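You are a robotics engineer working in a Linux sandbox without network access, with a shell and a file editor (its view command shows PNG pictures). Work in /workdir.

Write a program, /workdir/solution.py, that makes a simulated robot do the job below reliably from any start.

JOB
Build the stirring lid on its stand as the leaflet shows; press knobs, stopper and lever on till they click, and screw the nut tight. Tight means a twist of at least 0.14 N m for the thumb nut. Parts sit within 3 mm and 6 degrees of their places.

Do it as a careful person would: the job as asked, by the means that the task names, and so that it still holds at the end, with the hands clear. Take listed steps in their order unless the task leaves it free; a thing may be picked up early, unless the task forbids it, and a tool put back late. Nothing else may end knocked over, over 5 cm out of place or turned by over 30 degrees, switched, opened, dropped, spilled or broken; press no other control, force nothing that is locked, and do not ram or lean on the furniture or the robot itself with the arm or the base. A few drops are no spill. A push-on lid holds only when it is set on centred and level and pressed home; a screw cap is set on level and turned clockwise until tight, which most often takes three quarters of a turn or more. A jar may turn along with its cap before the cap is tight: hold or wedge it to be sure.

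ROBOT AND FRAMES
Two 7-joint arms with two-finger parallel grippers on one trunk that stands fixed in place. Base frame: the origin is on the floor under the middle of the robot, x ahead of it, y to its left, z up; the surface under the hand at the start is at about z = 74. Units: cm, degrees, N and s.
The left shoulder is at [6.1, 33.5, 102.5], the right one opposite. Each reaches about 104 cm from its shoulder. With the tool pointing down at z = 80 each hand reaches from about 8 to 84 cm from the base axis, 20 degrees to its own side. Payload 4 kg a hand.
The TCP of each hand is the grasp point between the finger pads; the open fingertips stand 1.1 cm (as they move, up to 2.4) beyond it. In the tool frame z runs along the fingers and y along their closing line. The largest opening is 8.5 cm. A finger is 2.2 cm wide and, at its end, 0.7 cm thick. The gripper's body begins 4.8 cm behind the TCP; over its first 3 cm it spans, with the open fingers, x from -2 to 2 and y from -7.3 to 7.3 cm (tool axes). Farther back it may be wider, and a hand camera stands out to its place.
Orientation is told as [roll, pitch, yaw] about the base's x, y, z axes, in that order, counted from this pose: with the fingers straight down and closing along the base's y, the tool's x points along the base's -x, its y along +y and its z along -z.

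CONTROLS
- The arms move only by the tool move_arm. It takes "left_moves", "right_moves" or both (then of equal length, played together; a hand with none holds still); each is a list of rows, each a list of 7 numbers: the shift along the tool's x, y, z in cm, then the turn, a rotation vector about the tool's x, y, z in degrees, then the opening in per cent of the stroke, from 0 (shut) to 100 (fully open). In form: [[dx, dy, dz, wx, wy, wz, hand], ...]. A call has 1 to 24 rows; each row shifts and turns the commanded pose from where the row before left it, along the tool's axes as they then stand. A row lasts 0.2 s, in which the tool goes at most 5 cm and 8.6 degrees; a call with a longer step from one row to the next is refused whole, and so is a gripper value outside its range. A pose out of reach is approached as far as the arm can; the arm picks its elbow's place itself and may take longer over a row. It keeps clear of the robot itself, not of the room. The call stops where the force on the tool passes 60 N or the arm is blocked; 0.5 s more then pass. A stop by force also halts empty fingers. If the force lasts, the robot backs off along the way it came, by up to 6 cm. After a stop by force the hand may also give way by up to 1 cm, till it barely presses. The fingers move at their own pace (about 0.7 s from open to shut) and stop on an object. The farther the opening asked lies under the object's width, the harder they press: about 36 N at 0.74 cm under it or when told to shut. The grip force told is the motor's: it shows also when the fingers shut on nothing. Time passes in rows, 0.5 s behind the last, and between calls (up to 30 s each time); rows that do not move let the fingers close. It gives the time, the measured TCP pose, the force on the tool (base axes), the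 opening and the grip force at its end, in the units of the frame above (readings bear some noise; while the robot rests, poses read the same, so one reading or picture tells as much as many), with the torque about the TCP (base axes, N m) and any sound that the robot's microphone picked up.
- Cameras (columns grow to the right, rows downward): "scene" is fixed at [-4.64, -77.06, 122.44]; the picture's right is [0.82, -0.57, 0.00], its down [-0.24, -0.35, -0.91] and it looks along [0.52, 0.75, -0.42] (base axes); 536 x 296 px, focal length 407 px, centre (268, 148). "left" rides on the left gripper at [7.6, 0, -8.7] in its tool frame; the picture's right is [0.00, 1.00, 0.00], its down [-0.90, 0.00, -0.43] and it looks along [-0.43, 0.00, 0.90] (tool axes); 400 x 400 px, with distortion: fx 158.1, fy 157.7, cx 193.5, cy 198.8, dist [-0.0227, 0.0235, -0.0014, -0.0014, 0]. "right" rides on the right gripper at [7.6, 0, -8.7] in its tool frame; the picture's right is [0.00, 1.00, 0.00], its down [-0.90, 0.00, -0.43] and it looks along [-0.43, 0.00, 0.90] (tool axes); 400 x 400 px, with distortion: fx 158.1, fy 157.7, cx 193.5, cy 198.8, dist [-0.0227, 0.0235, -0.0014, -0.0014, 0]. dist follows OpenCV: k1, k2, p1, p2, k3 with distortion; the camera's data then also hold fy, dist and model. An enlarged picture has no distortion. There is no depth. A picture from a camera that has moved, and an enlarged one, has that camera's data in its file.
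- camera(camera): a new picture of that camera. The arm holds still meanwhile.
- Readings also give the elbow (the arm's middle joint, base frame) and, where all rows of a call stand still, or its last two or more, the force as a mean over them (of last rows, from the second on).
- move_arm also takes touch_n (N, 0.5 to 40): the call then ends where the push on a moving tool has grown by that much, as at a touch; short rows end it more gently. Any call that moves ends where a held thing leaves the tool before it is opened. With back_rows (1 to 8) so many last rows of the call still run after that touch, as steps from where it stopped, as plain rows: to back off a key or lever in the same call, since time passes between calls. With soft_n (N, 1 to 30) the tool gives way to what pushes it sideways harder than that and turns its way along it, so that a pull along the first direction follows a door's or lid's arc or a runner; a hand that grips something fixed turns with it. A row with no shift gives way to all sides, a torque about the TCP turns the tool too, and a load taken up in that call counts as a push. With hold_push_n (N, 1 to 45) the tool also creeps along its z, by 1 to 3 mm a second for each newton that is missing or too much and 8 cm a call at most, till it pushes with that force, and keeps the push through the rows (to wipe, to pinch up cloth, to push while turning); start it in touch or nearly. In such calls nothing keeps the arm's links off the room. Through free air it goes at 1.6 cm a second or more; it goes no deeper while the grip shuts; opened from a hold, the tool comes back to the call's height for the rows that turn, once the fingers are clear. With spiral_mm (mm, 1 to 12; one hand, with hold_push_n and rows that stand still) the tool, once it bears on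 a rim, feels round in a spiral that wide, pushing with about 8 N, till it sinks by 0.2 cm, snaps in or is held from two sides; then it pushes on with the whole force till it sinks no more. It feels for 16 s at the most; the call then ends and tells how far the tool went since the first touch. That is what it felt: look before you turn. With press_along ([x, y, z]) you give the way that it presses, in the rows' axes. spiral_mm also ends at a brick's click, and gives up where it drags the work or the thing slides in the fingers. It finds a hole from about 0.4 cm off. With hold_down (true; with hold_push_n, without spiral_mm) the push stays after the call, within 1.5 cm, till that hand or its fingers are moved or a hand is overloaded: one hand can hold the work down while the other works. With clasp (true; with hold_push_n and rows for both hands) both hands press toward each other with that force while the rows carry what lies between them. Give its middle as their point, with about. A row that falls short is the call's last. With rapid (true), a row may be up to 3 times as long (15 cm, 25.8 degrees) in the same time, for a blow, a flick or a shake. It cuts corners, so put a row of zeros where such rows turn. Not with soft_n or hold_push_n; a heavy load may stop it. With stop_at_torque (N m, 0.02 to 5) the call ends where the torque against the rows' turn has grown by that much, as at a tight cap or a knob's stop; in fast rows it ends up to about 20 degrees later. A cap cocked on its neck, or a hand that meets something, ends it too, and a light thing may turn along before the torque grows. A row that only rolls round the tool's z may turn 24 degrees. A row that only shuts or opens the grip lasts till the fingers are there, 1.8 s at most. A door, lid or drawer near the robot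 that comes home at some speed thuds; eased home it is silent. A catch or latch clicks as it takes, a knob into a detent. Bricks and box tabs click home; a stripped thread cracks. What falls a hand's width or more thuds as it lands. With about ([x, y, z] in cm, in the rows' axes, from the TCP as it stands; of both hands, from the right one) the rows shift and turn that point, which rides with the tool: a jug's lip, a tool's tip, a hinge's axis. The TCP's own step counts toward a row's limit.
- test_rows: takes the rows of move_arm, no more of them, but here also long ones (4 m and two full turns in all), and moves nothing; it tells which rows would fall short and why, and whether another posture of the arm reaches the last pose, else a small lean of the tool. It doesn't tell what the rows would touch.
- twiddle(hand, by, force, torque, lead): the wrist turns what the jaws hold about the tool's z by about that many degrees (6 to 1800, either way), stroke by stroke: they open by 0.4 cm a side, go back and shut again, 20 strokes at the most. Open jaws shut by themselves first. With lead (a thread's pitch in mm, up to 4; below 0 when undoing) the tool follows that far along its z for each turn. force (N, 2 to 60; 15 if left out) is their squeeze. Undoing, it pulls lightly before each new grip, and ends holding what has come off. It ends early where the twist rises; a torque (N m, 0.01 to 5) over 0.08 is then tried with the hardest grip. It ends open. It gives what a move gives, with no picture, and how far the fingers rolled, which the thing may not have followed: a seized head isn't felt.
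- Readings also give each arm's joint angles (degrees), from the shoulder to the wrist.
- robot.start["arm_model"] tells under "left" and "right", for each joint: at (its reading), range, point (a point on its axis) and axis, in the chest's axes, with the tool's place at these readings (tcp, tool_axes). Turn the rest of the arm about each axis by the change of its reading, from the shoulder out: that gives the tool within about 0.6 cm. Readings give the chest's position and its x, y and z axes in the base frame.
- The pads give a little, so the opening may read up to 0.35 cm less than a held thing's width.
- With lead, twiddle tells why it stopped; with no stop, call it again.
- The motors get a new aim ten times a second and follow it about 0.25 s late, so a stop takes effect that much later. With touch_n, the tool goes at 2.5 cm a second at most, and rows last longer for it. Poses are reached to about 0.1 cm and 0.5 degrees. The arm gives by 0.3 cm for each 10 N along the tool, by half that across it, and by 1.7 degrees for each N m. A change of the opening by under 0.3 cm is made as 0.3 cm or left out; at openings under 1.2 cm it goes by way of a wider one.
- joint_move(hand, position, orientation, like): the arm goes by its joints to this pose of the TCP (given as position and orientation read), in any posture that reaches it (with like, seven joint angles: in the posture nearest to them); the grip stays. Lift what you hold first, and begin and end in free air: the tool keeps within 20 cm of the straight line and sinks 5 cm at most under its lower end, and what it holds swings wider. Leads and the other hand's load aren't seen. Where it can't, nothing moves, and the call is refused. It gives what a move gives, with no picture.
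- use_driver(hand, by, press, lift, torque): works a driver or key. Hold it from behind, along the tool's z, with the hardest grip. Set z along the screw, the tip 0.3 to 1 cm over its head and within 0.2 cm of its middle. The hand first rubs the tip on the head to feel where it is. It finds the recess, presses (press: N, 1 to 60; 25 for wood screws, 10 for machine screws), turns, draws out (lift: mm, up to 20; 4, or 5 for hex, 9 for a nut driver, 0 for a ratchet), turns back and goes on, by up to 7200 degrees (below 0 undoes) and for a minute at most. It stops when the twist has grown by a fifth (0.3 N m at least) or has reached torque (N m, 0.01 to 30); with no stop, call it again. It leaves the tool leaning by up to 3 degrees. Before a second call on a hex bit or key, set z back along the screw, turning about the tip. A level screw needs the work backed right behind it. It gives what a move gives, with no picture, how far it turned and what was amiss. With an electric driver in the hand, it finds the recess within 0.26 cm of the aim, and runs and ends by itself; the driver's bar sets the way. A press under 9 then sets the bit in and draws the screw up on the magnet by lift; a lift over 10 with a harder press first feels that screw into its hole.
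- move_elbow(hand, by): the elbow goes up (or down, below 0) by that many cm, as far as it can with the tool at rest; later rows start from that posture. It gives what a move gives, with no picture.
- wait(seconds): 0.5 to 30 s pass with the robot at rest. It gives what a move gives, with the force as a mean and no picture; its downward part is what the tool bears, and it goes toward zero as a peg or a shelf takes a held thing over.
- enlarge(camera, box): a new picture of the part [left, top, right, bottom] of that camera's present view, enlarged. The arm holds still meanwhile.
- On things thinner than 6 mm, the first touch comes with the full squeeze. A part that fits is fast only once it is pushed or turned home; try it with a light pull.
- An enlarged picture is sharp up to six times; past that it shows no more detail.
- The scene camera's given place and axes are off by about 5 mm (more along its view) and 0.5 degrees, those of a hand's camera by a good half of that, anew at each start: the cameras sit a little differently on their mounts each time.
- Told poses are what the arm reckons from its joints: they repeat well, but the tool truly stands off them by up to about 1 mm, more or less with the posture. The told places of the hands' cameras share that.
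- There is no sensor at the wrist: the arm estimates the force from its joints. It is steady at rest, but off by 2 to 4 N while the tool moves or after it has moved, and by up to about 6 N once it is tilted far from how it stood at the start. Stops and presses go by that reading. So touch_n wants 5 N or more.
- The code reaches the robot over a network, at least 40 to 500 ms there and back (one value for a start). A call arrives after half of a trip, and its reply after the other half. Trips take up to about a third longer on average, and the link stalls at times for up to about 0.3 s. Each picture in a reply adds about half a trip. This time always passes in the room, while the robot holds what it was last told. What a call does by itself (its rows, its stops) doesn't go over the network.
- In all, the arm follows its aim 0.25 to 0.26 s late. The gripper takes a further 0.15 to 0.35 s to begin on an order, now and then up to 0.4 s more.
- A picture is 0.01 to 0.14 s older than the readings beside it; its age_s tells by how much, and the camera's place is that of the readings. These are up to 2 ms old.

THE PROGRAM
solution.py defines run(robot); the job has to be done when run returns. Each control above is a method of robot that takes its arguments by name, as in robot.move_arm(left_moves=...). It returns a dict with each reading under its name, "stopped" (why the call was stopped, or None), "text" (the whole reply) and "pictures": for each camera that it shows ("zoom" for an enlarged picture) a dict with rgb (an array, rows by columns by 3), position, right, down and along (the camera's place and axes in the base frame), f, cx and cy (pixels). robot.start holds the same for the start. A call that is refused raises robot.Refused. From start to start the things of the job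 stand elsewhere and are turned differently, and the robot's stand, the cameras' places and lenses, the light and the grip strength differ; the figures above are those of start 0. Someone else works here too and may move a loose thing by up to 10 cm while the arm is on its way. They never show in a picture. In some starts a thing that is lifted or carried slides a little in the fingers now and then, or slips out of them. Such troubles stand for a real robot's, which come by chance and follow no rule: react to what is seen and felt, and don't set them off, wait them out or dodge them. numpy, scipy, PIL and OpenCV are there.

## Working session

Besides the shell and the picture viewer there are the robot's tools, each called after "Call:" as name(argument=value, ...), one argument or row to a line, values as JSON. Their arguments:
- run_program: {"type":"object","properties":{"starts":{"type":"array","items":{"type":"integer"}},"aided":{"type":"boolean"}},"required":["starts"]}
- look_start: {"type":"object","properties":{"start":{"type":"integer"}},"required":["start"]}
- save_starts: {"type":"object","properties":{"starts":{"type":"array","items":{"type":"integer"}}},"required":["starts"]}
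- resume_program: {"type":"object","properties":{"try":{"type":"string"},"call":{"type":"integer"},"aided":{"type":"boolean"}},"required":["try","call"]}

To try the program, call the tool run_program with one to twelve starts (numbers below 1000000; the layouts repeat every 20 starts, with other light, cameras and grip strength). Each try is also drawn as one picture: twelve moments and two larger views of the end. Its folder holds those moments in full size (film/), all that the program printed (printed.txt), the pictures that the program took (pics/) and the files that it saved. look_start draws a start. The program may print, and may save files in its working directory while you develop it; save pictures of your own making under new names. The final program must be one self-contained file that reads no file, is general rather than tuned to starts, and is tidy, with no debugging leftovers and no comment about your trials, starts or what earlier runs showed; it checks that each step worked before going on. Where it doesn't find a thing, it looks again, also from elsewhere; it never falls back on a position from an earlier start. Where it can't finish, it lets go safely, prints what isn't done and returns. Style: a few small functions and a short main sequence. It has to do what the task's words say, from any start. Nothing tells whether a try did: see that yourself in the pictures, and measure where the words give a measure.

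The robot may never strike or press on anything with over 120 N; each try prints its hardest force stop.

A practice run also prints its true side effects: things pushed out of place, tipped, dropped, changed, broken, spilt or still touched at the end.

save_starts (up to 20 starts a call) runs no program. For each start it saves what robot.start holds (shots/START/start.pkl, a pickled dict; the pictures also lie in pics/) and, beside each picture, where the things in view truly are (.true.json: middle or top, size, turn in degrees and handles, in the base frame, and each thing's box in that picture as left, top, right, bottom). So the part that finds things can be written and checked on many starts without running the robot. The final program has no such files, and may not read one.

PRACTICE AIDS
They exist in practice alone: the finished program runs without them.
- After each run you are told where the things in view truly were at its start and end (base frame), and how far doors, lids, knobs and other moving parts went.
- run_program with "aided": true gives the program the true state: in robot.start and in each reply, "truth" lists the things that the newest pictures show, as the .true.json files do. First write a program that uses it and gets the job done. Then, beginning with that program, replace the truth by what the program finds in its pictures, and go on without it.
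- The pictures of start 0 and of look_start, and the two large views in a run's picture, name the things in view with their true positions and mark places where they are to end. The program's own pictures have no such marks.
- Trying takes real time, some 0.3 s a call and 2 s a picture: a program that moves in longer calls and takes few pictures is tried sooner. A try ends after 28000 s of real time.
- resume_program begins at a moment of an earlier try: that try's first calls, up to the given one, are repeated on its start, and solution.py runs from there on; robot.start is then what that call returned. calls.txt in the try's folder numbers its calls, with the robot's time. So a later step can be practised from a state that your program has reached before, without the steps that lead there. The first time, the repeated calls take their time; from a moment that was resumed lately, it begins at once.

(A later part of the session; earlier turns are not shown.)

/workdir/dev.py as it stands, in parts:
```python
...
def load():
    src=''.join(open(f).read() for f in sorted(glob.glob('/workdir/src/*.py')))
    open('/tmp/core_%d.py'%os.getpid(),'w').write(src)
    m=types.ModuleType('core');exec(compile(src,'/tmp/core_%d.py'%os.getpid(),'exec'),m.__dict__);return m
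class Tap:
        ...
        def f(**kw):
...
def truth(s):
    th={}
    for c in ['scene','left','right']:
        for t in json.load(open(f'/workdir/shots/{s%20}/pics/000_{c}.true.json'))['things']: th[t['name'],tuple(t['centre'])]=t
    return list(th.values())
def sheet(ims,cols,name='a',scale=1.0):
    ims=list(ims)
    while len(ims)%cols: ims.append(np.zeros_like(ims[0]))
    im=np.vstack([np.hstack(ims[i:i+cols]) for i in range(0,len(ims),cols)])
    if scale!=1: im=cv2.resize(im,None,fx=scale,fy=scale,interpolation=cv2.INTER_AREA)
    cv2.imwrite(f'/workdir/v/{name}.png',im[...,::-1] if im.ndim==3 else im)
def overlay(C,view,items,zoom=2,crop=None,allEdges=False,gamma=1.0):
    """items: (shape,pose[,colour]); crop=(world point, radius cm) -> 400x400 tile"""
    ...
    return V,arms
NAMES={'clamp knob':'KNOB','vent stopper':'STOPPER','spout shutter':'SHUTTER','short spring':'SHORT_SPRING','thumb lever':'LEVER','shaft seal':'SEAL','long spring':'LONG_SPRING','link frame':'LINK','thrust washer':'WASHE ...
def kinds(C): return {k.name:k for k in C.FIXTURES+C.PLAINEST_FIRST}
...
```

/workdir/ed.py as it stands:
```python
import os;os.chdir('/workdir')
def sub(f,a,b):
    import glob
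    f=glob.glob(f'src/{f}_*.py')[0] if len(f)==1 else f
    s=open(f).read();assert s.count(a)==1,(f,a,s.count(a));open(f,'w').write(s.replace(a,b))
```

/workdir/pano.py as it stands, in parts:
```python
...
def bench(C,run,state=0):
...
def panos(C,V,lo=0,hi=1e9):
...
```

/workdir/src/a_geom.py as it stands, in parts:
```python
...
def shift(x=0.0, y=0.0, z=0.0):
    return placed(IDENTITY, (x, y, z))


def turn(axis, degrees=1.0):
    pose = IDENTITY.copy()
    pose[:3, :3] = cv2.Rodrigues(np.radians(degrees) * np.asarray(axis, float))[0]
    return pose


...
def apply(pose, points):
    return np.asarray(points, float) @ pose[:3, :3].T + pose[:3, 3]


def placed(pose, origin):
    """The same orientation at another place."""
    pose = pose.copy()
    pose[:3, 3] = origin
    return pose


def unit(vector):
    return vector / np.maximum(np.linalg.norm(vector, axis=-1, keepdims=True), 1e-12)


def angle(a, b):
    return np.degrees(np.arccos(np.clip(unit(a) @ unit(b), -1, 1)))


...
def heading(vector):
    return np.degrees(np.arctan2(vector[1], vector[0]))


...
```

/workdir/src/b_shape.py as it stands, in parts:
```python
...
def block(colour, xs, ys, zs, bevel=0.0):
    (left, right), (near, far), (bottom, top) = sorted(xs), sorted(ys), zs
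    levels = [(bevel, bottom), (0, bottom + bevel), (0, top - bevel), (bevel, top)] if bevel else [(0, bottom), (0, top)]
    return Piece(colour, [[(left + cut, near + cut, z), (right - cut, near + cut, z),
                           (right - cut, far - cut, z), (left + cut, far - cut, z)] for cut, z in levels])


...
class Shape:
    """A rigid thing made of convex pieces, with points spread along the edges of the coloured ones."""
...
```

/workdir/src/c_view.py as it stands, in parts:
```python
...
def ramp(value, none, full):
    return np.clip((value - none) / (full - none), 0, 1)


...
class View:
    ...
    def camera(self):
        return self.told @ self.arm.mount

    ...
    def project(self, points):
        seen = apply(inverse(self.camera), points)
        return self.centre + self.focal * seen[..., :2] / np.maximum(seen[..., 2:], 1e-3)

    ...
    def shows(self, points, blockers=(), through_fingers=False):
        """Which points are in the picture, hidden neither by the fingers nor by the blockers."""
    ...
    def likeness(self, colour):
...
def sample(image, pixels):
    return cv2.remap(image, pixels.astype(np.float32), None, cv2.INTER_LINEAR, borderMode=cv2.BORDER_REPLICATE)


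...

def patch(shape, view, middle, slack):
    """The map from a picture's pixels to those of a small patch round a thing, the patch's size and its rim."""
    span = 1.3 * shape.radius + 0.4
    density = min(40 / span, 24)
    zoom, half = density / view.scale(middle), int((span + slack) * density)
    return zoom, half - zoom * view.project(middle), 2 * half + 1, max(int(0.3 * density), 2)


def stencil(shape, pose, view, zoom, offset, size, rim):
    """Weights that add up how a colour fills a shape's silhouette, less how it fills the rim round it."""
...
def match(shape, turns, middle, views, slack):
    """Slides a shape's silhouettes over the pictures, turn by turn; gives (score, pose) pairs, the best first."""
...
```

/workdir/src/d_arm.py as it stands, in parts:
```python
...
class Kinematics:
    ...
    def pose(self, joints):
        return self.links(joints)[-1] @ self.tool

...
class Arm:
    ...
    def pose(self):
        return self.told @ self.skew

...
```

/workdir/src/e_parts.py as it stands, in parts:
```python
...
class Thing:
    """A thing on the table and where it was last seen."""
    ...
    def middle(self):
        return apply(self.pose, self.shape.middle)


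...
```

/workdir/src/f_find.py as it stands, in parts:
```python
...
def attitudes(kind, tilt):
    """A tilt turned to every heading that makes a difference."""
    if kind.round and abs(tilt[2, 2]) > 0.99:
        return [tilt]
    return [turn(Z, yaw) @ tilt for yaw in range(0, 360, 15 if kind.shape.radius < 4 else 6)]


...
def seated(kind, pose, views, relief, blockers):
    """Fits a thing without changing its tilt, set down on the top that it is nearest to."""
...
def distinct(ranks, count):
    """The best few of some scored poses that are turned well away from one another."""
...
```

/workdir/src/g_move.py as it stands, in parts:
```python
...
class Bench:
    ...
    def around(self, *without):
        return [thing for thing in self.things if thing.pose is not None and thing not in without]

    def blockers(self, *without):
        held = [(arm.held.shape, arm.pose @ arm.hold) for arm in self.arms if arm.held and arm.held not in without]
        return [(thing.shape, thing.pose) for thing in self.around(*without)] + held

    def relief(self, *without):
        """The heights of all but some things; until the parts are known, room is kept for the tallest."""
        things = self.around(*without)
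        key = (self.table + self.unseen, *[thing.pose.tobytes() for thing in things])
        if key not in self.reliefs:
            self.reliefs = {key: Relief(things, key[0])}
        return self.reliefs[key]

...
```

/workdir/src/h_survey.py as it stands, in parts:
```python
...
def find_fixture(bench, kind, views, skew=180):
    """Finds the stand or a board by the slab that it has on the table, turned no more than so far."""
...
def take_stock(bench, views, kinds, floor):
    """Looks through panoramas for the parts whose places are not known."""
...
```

View /workdir/v/a.png

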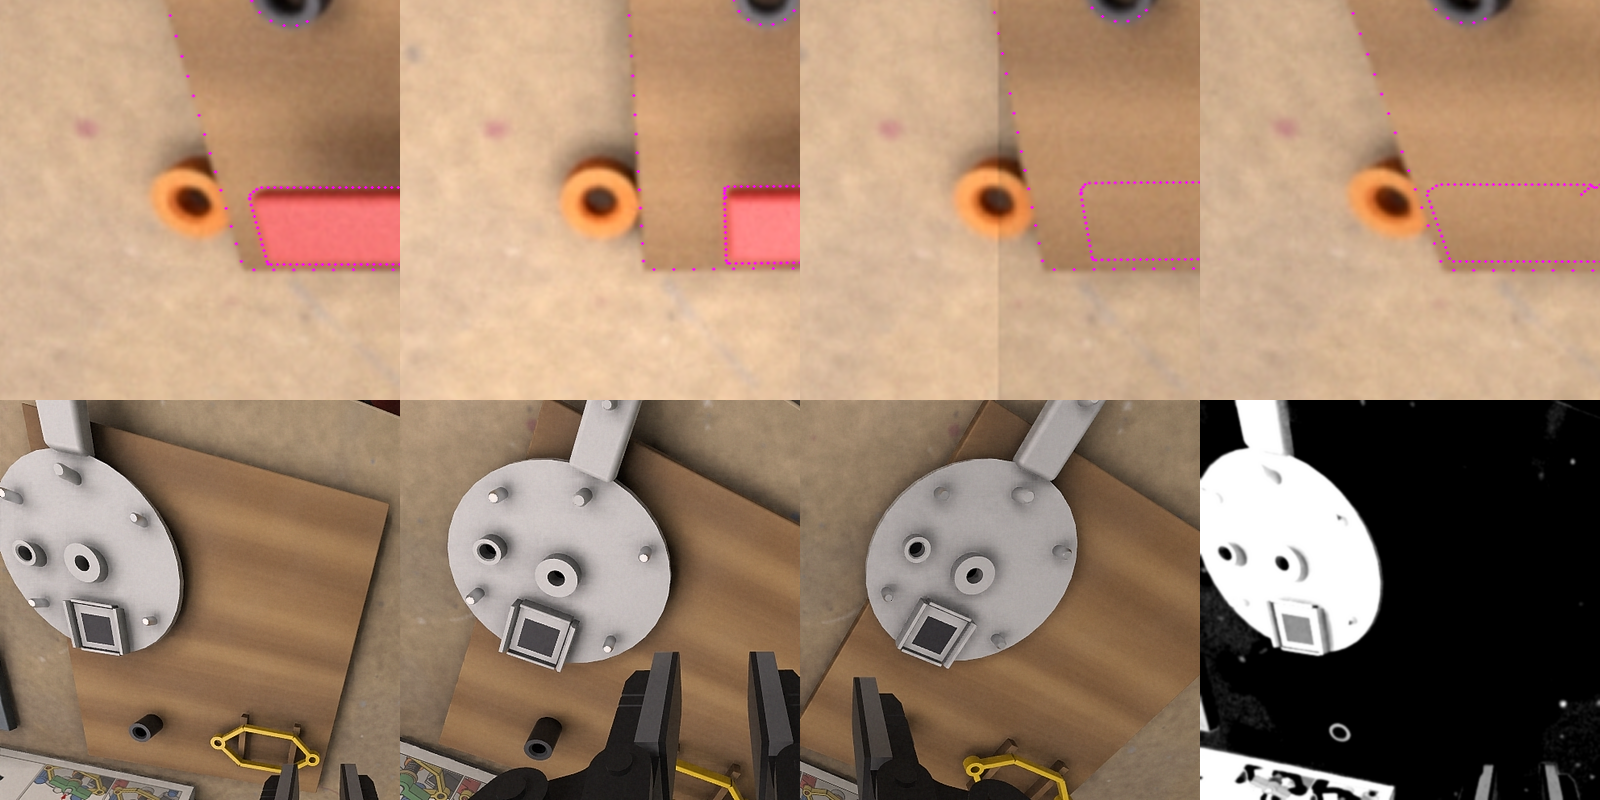

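```bash
cd /workdir; du -sh runs; df -h /workdir | tail -1; cat > col.py <<'E'
"""colour samples of parts and backgrounds from the surveys and close views"""
import dev,pano,numpy as np,cv2,glob,pickle,os
C=dev.load();TN={getattr(C,v).name:k for k,v in dev.NAMES.items()};S={}
rng=np.random.default_rng(0)
def mask(v,shape,pose,col):
    m=np.zeros(v.rgb.shape[:2],'u1')
    for p in shape.pieces:
        if p.colour==col: cv2.fillConvexPoly(m,cv2.convexHull(np.clip(v.project(C.apply(pose,p.corners)),-5000,5000).astype('i4')),1)
    return m
for run in sorted(glob.glob('runs/019*')+glob.glob('runs/020*')+['runs/013_start%d'%s for s in(0,12,15,9)]):
    run=run[5:]
    try: b,V=pano.bench(C,run,0)
    except Exception as e: print(run,e);continue
    P=pano.panos(C,V,0,110)[1:5];T=dev.truth(int(run.split('start')[1]))
    for v in P:
        im=v.smooth;med=np.median(np.log(im[::4,::4]*v.arm.balance+6).mean(2));allm=np.zeros(im.shape[:2],'u1');items=[]
        for t in b.around():
            if t.kind in C.FIXTURES: continue
            m=mask(v,t.shape,t.pose,t.shape.colours[0]);allm|=m
            if min(np.linalg.norm(q['centre']-t.middle) for q in T if q['name']==TN[t.kind.name])<.5 and v.shows(t.middle+2*C.CROSS).all() and (v.arm.side=='left')==(t.middle[1]>b.one(C.STAND).pose[1,3]+10): items.append((t.kind.name,cv2.erode(m,np.ones((3,3)))))
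        allm=cv2.dilate(allm,np.ones((9,9)));B=b.all(C.SMALL_BOARD)
        if B and v.arm.side=='right':
            bm=mask(v,B[0].shape,B[0].pose,'wood');items.append(('wood',cv2.erode(bm,np.ones((5,5)))&~allm))
            g=C.Shape([C.block('x',(-18,-12),(-15,15),(0,.01))],5);items.append(('table',mask(v,g,B[0].pose,'x')&~allm))
        for n,m in items:
            px=im[m>0]
            if len(px): px=px[rng.integers(len(px),size=150)];S.setdefault(n,[]).append((run,px,v.arm.balance,med))
pickle.dump(S,open('/tmp/col.pkl','wb'))
E
python3 col.py; cat > col2.py <<'E'
import pickle,numpy as np,cv2,dev
S=pickle.load(open('/tmp/col.pkl','rb'));ims=[]
def plot(names,fx,xr,fy,yr,title):
    im=np.full((450,450,3),255,'u1')
    for n,c in names.items():
        for run,px,bal,med in S[n]:
            L=np.log(px*bal+6);r,b=L[:,0]-L[:,1],L[:,2]-L[:,1];d=dict(r=r,b=b,w=r-b,m=px.max(1),l=L.mean(1)-med,y=-b-1.6*r)
            x=((d[fx]-xr[0])/(xr[1]-xr[0])*450).astype(int);y=((yr[1]-d[fy])/(yr[1]-yr[0])*450).astype(int);ok=(x>=0)&(x<450)&(y>=0)&(y<450);im[y[ok],x[ok]]=c
    for t in np.linspace(0,1,7)[:-1]:
        cv2.putText(im,'%.2f'%(xr[0]+t*(xr[1]-xr[0])),(int(t*450),445),0,.4,(0,0,0));cv2.putText(im,'%.2f'%(yr[1]-t*(yr[1]-yr[0])),(0,int(t*450)+10),0,.4,(0,0,0));im[int(t*450),::4]=0;im[::4,int(t*450)]=0
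    cv2.putText(im,title,(150,15),0,.5,(0,0,0));ims.append(im)
bg={'table':(170,170,170),'wood':(110,70,30)}
plot({**bg,'seal':(255,120,0),'thumb lever' if 0 else 'lever':(255,0,0),'washer':(200,200,0),'short spring':(0,160,0),'knob':(0,0,255),'drive bar':(0,200,200)},'r',(-1.2,1.8),'b',(-1.8,1.2),'r / b')
plot({**bg,'seal':(255,120,0)},'m',(0,300),'w',(0,2.4),'max / warmth')
plot({**bg,'washer':(200,200,0),'link frame':(255,0,255),'short spring':(0,160,0)},'m',(0,300),'y',(-.6,1.2),'max / yellow')
plot({**bg,'lid':(0,200,200),'stopper':(255,0,255),'long spring':(0,160,0),'paddle':(0,0,255)},'l',(-1.5,1.5),'w',(-.6,1.2),'light / warmth')
plot({**bg,'thumb nut':(0,0,255),'shutter':(255,0,255)},'l',(-2,1),'w',(-.6,1.2),'light / warmth')
plot({**bg,'lever':(255,0,0),'knob':(0,0,255),'drive bar':(0,200,200)},'m',(0,300),'r',(-1.5,1.5),'max / red')
dev.sheet(ims,3)
E
python3 col2.py
```

```text
1.7G	runs
/dev/vda        252G  3.2G   78G   4% /
013_start0 [Errno 2] No such file or directory: '/workdir/runs/013_start0/state_0.pkl'
013_start12 [Errno 2] No such file or directory: '/workdir/runs/013_start12/state_0.pkl'
013_start15 [Errno 2] No such file or directory: '/workdir/runs/013_start15/state_0.pkl'
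013_start9 [Errno 2] No such file or directory: '/workdir/runs/013_start9/state_0.pkl'Traceback (most recent call last):
  File "/workdir/col.py", line 20, in <module>
    if min(np.linalg.norm(q['centre']-t.middle) for q in T if q['name']==TN[t.kind.name])<.5 and v.shows(t.middle+2*C.CROSS).all() and (v.arm.side=='left')==(t.middle[1]>b.one(C.STAND).pose[1,3]+10): items.append((t.kind.name,cv2.erode(m,np.ones((3,3)))))
       ~~~^^^^^^^^^^^^^^^^^^^^^^^^^^^^^^^^^^^^^^^^^^^^^^^^^^^^^^^^^^^^^^^^^^^^^^^^^^^^^^^
ValueError: min() iterable argument is empty
Traceback (most recent call last):
  File "/workdir/col2.py", line 2, in <module>
    S=pickle.load(open('/tmp/col.pkl','rb'));ims=[]
                  ~~~~^^^^^^^^^^^^^^^^^^^^^
FileNotFoundError: [Errno 2] No such file or directory: '/tmp/col.pkl'
```

View /workdir/v/a.png

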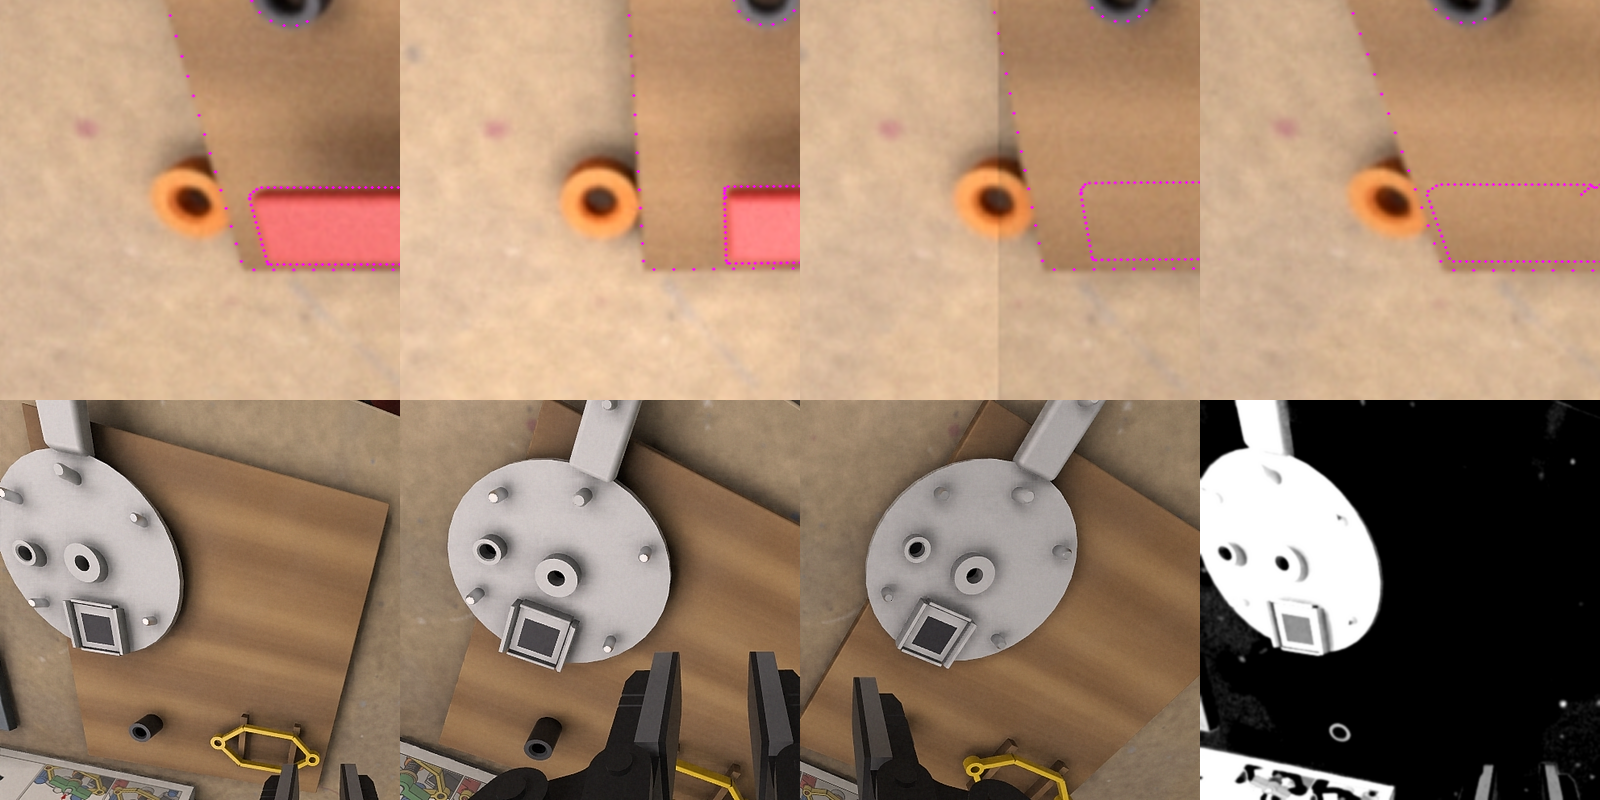

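```bash
cd /workdir; python3 - <<'E'
from ed import sub
sub('col.py',"min(np.linalg.norm(q['centre']-t.middle) for q in T if q['name']==TN[t.kind.name])","min([np.linalg.norm(q['centre']-t.middle) for q in T if q['name']==TN[t.kind.name]]+[9])")
sub('col.py',"    for v in P:\n","    if run=='020_start6': b.one(C.SEAL).pose=C.shift(53.15,-32.47,74)\n    for v in P:\n")
sub('col.py',"+['runs/013_start%d'%s for s in(0,12,15,9)]","")
E
python3 col.py && python3 col2.py && echo ok
```

```text
ok
```

View /workdir/v/a.png

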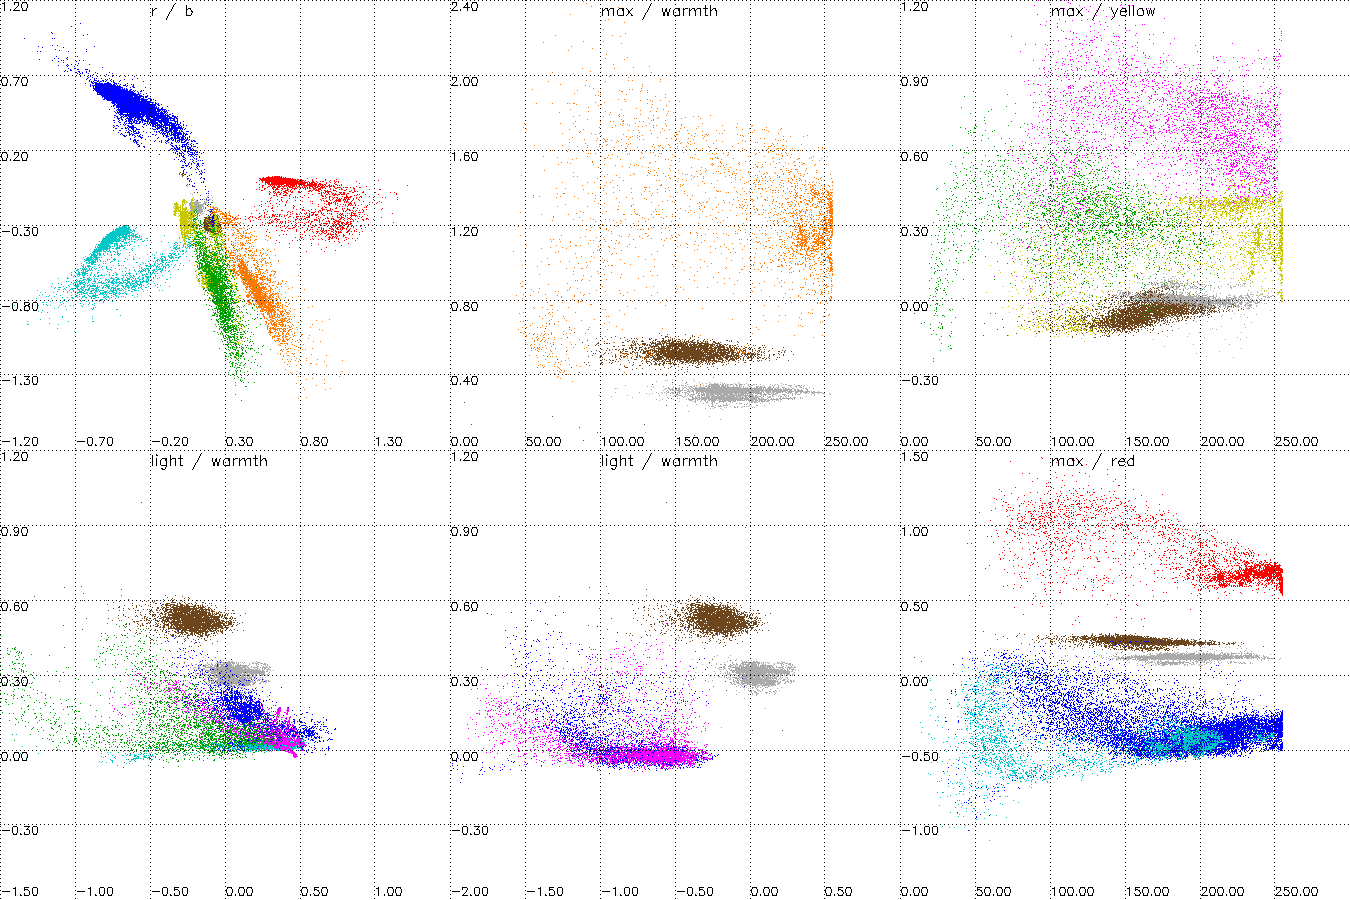

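```bash
cd /workdir; python3 - <<'E'
from ed import sub
sub('c','return ramp(warmth, 0.85, 1.2) * ramp(red, 0.25, 0.4) * ramp(-blue, 0.3, 0.55)','return ramp(warmth, 0.65, 0.9) * ramp(red + blue / 3, 0.0, 0.1) * ramp(-blue - red / 2, 0.0, 0.15)')
E
cat > bsurvey.py <<'E'
"""bsurvey.py runglob : replays the survey's perception on saved panoramas"""
import dev,pano,numpy as np,cv2,glob,sys,time,multiprocessing as mp
cv2.setNumThreads(1)
C=dev.load();np.set_printoptions(precision=1,suppress=True);TN={getattr(C,v).name:k for k,v in dev.NAMES.items()}
def one(run):
    b,V=pano.bench(C,run,0);P=[p for p in pano.panos(C,V,0,125)][1:5];t0=time.process_time()
    T={(t['name'],tuple(t['centre'])):t for v in V if v.n<=P[-1].n for t in (v.truth or [])};T=list(T.values())+dev.truth(int(run.split('start')[1]))
    b.things=[b.one(C.STAND),b.one(C.LEAFLET)];out=[]
    if not C.find_fixture(b,C.LARGE_BOARD,P[:2],45): out.append('NO LARGE')
    if not C.find_fixture(b,C.SMALL_BOARD,P[2:],45): out.append('NO SMALL')
    b.things+=[C.Thing(s.kind) for s in C.SEATS];log={};f=C.recognise
    def g(kind,*a,**k):
        o=f(kind,*a,**k);log[o[0].tobytes()]=o[1]
        if len(sys.argv)>2 and kind.name==sys.argv[2]: print(a[0],C.apply(o[0],kind.shape.middle),round(C.heading(o[0][:3,0])),round(o[1],2))
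        return o
    C.recognise=g;C.take_stock(b,P,C.PLAINEST_FIRST,b.table+1.);C.recognise=f
    for t in b.things:
        if t.kind in C.FIXTURES: continue
        if t.pose is None: out.append('MISS '+t.kind.name);continue
        q=min((q for q in T if q['name']==TN[t.kind.name]),key=lambda q:np.linalg.norm(q['centre']-t.middle));e=np.linalg.norm(q['centre']-t.middle);s=log.get(t.pose.tobytes(),0)
        if e>.5 or s<.5: out.append('%s%s %.2f e%.1f'%('BAD '*int(e>.5),t.kind.name,s,e))
    return '%s %.0fs %s'%(run,time.process_time()-t0,' | '.join(out))
if __name__=='__main__':
    runs=sorted(r[5:-12] for g in sys.argv[1].split(',') for r in glob.glob('runs/'+g+'/state_0.pkl'))
    with mp.Pool(2) as p:
        for s in p.imap(one,runs): print(s,flush=True)
E
export OMP_NUM_THREADS=1 OPENBLAS_NUM_THREADS=1; python3 bsurvey.py 020_start3 lid; python3 bsurvey.py '019*,020*'
```

```text
020_start3 15s BAD lid 0.43 e4.2
[37.5 21.1 76.4] [38.7 23.9 76.6] 77 0.43
[20.4  6.7 76.4] [ 10.7 -12.5  39.3] 90 0.0
[20.6 57.7 76.4] [25.7 61.3 79.6] -131 -0.03
[20.5 -0.9 76.4] [25.5 -0.5 81.2] 114 0.0
[54.9  1.7 76.4] [51.8  5.4 82.9] -90 0.0
[ 25.2 -24.7  76.4] [ 24.8 -29.6  71.1] -102 0.0
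[43.6 -6.  76.4] [46.6 -2.6 77.1] -42 0.0
[20.5 32.7 76.4] [15.3 30.9 51. ] 90 0.0
019_start1 22s 
019_start11 21s MISS washer
019_start14 19s 
019_start2 20s 
019_start3 21s BAD lid 0.45 e4.1
019_start7 25s 
020_start1 18s paddle 0.46 e0.1 | washer 0.33 e0.1
020_start2 18s 
020_start3 22s BAD lid 0.43 e4.2
020_start4 27s paddle 0.36 e0.1
020_start5 22s 
020_start6 23s 
020_start8 21s 
020_start9 29s paddle 0.34 e0.2
```

```bash
cd /workdir; cat > t9.py <<'E'
import dev,pano,numpy as np,cv2
C=dev.load();np.set_printoptions(precision=2,suppress=True)
b,V=pano.bench(C,'020_start3',0);P=pano.panos(C,V,0,125)[1:5];b.things=b.things[:4];print([t.kind.name for t in b.things])
p=np.array([37.5,21.1,76.4]);S=sorted((v for v in P if v.shows(p[None])[0]),key=lambda v:C.angle(v.camera[:3,3]-p,C.Z));print([v.n for v in S])
R=C.match(C.LID.shape,C.attitudes(C.LID,np.eye(4)),p,S[:2],6.8)
for s,T in C.distinct(R,5):
    o=C.seated(C.LID,T,S[:2],b.relief(),b.blockers());print(round(s,2),T[:3,3],round(C.heading(T[:3,0])),o[0][:3,3],round(C.heading(o[0][:3,0])),o[1])
for v in S[:2]: print(v.camera[:3,3])
E
python3 t9.py
```

```text
['stand', 'board of large parts', 'board of small parts', 'leaflet']
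[38, 46]
0.77 [38.01 21.43 75.31] -90 [38.1  21.36 75.18] -90 0.42626053007700276
0.77 [38.02 21.37 75.42] 84 [38.1  21.36 75.18] 83 0.4447171859059804
0.75 [37.94 21.41 75.5 ] 42 [38.1  21.36 75.18] 42 0.3796968601900824
0.74 [38.02 21.48 75.62] -36 [38.1  21.36 75.18] -38 0.3797476665241803
0.72 [38.3  21.23 75.35] 126 [38.1  21.36 75.18] 126 0.3722310332770974
[ 37.72  20.05 113.51]
[ 37.63  36.1  113.56]
```

```bash
cd /workdir; cat >> t9.py <<'E'
print([(round(C.heading(T[:3,0])),round(s,2)) for s,T in sorted(R,key=lambda r:C.heading(r[1][:3,0]))][::3])
T=C.shift(38.1,21.36,75.18)@C.turn(C.Z,-174);ims=[]
for v in S[:2]:
    z,o,n,rim=C.patch(C.LID.shape,v,p,6.8);like=cv2.warpAffine(v.likeness('white'),np.column_stack([z*np.eye(2),o]),(n,n))
    st=C.stencil(C.LID.shape,C.placed(T,p-T[:3,:3]@C.LID.shape.middle),v,*C.patch(C.LID.shape,v,p,0));print(n,st.shape,rim)
    ims+=[cv2.resize((like*255).astype('u1'),(400,400)),cv2.resize((128+127*np.sign(st)).astype('u1'),(400,400))]
dev.sheet(ims,4)
E
python3 t9.py | tail -3
```

```text
[(-174, 0.71), (-156, 0.58), (-138, 0.69), (-120, 0.7), (-102, 0.75), (-84, 0.74), (-66, 0.71), (-48, 0.72), (-30, 0.73), (-12, 0.73), (6, 0.73), (24, 0.73), (42, 0.75), (60, 0.75), (78, 0.77), (96, 0.76), (114, 0.73), (132, 0.7), (150, 0.66), (168, 0.59)]
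127 (81, 81) 2
127 (81, 81) 2
```

View /workdir/v/a.png

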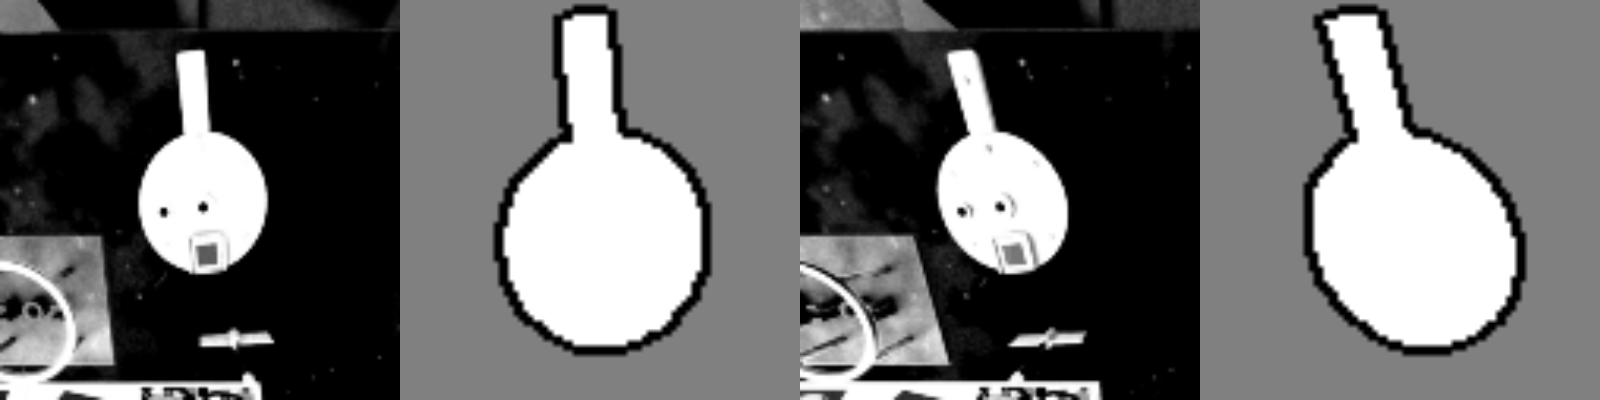

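```bash
cd /workdir; python3 - <<'E'
s=open('src/c_view.py').read()
i=s.index('def patch(')
s=s[:i]+'''def stencil(shape, pose, eye, density, half):
    """Weights that add up how a colour fills a shape's silhouette, less how it fills the rim round it."""
    middle, rays = apply(pose, shape.middle), apply(pose, shape.corners) - eye
    shadow = (eye + rays * (middle[2] - eye[2]) / rays[:, 2:] - middle)[:, :2]
    corners = (16 * (half + density * shadow)).astype(np.int32)
    mask, rim = np.zeros((2 * half + 1,) * 2, np.uint8), 2 * max(int(0.3 * density), 2) + 1
    for piece, pixels in zip(shape.pieces, np.split(corners, shape.first_corner[1:])):
        if piece.colour == shape.colours[0]:
            cv2.fillConvexPoly(mask, cv2.convexHull(pixels), 1, cv2.LINE_8, 4)
    band = cv2.dilate(mask, cv2.getStructuringElement(cv2.MORPH_ELLIPSE, (rim, rim))) - mask
    return (mask / max(mask.sum(), 1) - band / max(band.sum(), 1)).astype(np.float32)


def match(shape, turns, middle, views, slack):
    """Slides a shape's silhouettes over the pictures, laid flat at its height; gives (score, pose) pairs, the best first."""
    span = 1.3 * shape.radius + 0.5
    density = min(40 / span, 16)
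    half, room = int(span * density), int(slack * density)
    ticks = np.arange(-half - room, half + room + 1) / density
    ground = middle + np.stack(np.meshgrid(ticks, ticks, 0), axis=-1)[:, :, 0]
    flat = [(view.camera[:3, 3], sample(view.likeness(shape.colours[0]), view.project(ground))) for view in views]
    found = []
    for pose in turns:
        pose = placed(pose, middle - pose[:3, :3] @ shape.middle)
        normal, pull, total = 0.001 * np.eye(3), 0.001 * middle, 0.0
        for eye, like in flat:
            _, score, _, spot = cv2.minMaxLoc(cv2.matchTemplate(like, stencil(shape, pose, eye, density, half), cv2.TM_CCORR))
            ray = unit(ground[spot[1] + half, spot[0] + half] - eye)
            across = np.eye(3) - np.outer(ray, ray)
            normal, pull, total = normal + across, pull + across @ eye, total + score
        found.append((total / len(views), shift(*(np.linalg.solve(normal, pull) - middle)) @ pose))
    return sorted(found, key=lambda pair: -pair[0])

'''
open('src/c_view.py','w').write(s)
E
export OMP_NUM_THREADS=1 OPENBLAS_NUM_THREADS=1; python3 bsurvey.py '019*,020*'; python3 bsurvey.py 019_start11 washer;python3 bsurvey.py 020_start9 paddle
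```

```text
019_start1 20s 
019_start11 26s MISS washer
019_start14 19s 
019_start2 17s 
019_start3 18s 
019_start7 29s 
020_start1 22s paddle 0.47 e0.1 | washer 0.33 e0.1
020_start2 20s 
020_start3 20s 
020_start4 23s paddle 0.37 e0.1
020_start5 23s 
020_start6 25s 
020_start8 22s 
020_start9 18s paddle 0.30 e0.2
019_start11 21s MISS washer
[52.5 -8.5 75.2] [52.4 -7.6 76.1] -4 0.23
[52.7 -7.  75.2] [52.4 -7.6 76.1] -3 0.24
[45.6 -8.4 75.2] [45.5 -8.2 76. ] 111 0.1
020_start9 18s paddle 0.30 e0.2
[51.8 36.2 82. ] [51.7 36.2 81.9] 89 0.3
[34.3 39.6 81.7] [35.5 39.4 76.9] 38 -0.01
[37.7 38.4 81.7] [36.5 38.5 76.5] 126 -0.0
[42.3  9.9 81.7] [43.2 10.  84. ] 162 0.0
[62.1 22.8 81.7] [61.7 24.3 82.2] 168 0.0
[22.2 63.2 81.7] [23.5 64.  81.6] 132 0.0
[48.8 21.4 81.7] [50.3 21.2 79. ] 0 0.05
[61.7  9.1 81.7] [59.9 10.  84.1] -167 0.02
```

```bash
cd /workdir; cat > t9.py <<'E'
import dev,pano,numpy as np,cv2,copy
C=dev.load();np.set_printoptions(precision=2,suppress=True);ims=[]
def pair(v,shape,pose,r,col):
    m=C.apply(pose,shape.middle);a=dev.overlay(C,v,[],1,(m,r));w=copy.copy(v);w.rgb=np.dstack([v.likeness(col)*255]*3).astype('u1')
    return [a,dev.overlay(C,w,[(shape,pose)],1,(m,r))]
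for run,pos in(('019_start11',(52.4,-7.7,75.95)),('020_start1',(52.4,-7.7,75.95)),('020_start6',(47.4,-12.7,75.95))):
    b,V=pano.bench(C,run,0);P=pano.panos(C,V,0,125)[1:5]
    for v in P[2:]:
        ims+=pair(v,C.WASHER.shape,C.shift(*pos),2.5,'yellow');print(run,C.sample(v.smooth,v.project(np.add(pos,[[[.75,0,.4],[2,0,-.7]]]))).round(),v.arm.balance)
    W=[v for v in V if v.tag=='examine' and v.truth and v.n>600 and np.linalg.norm(v.project(np.array(pos))-np.array(v.rgb.shape[:2])/2)<25]
    for v in (W+P[2:])[:2]: ims+=pair(v,C.WASHER.shape,C.shift(*pos),2.5,'yellow')
for run in('020_start9','020_start4','020_start1'):
    b,V=pano.bench(C,run,0);P=pano.panos(C,V,0,125)[1:5];T=b.one(C.PADDLE).pose
    for v in P[:2]+[v for v in V if v.tag=='examine'][:2]: ims+=pair(v,C.PADDLE.shape,T,6,'white')
dev.sheet(ims,8)
E
python3 t9.py
```

```text
019_start11 [[[255. 255. 252.]
  [186. 151. 115.]]] [1.01 1.   0.99]
019_start11 [[[254. 225. 117.]
  [167. 135. 102.]]] [1.01 1.   0.99]
020_start1 [[[255. 255. 244.]
  [167. 142. 118.]]] [1.09 1.   0.92]
020_start1 [[[224. 196. 102.]
  [141. 120.  97.]]] [1.09 1.   0.92]
020_start6 [[[255. 251. 210.]
  [167. 128.  96.]]] [0.95 1.   1.01]
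020_start6 [[[241. 193.  94.]
  [155. 120.  88.]]] [0.95 1.   1.01]
```

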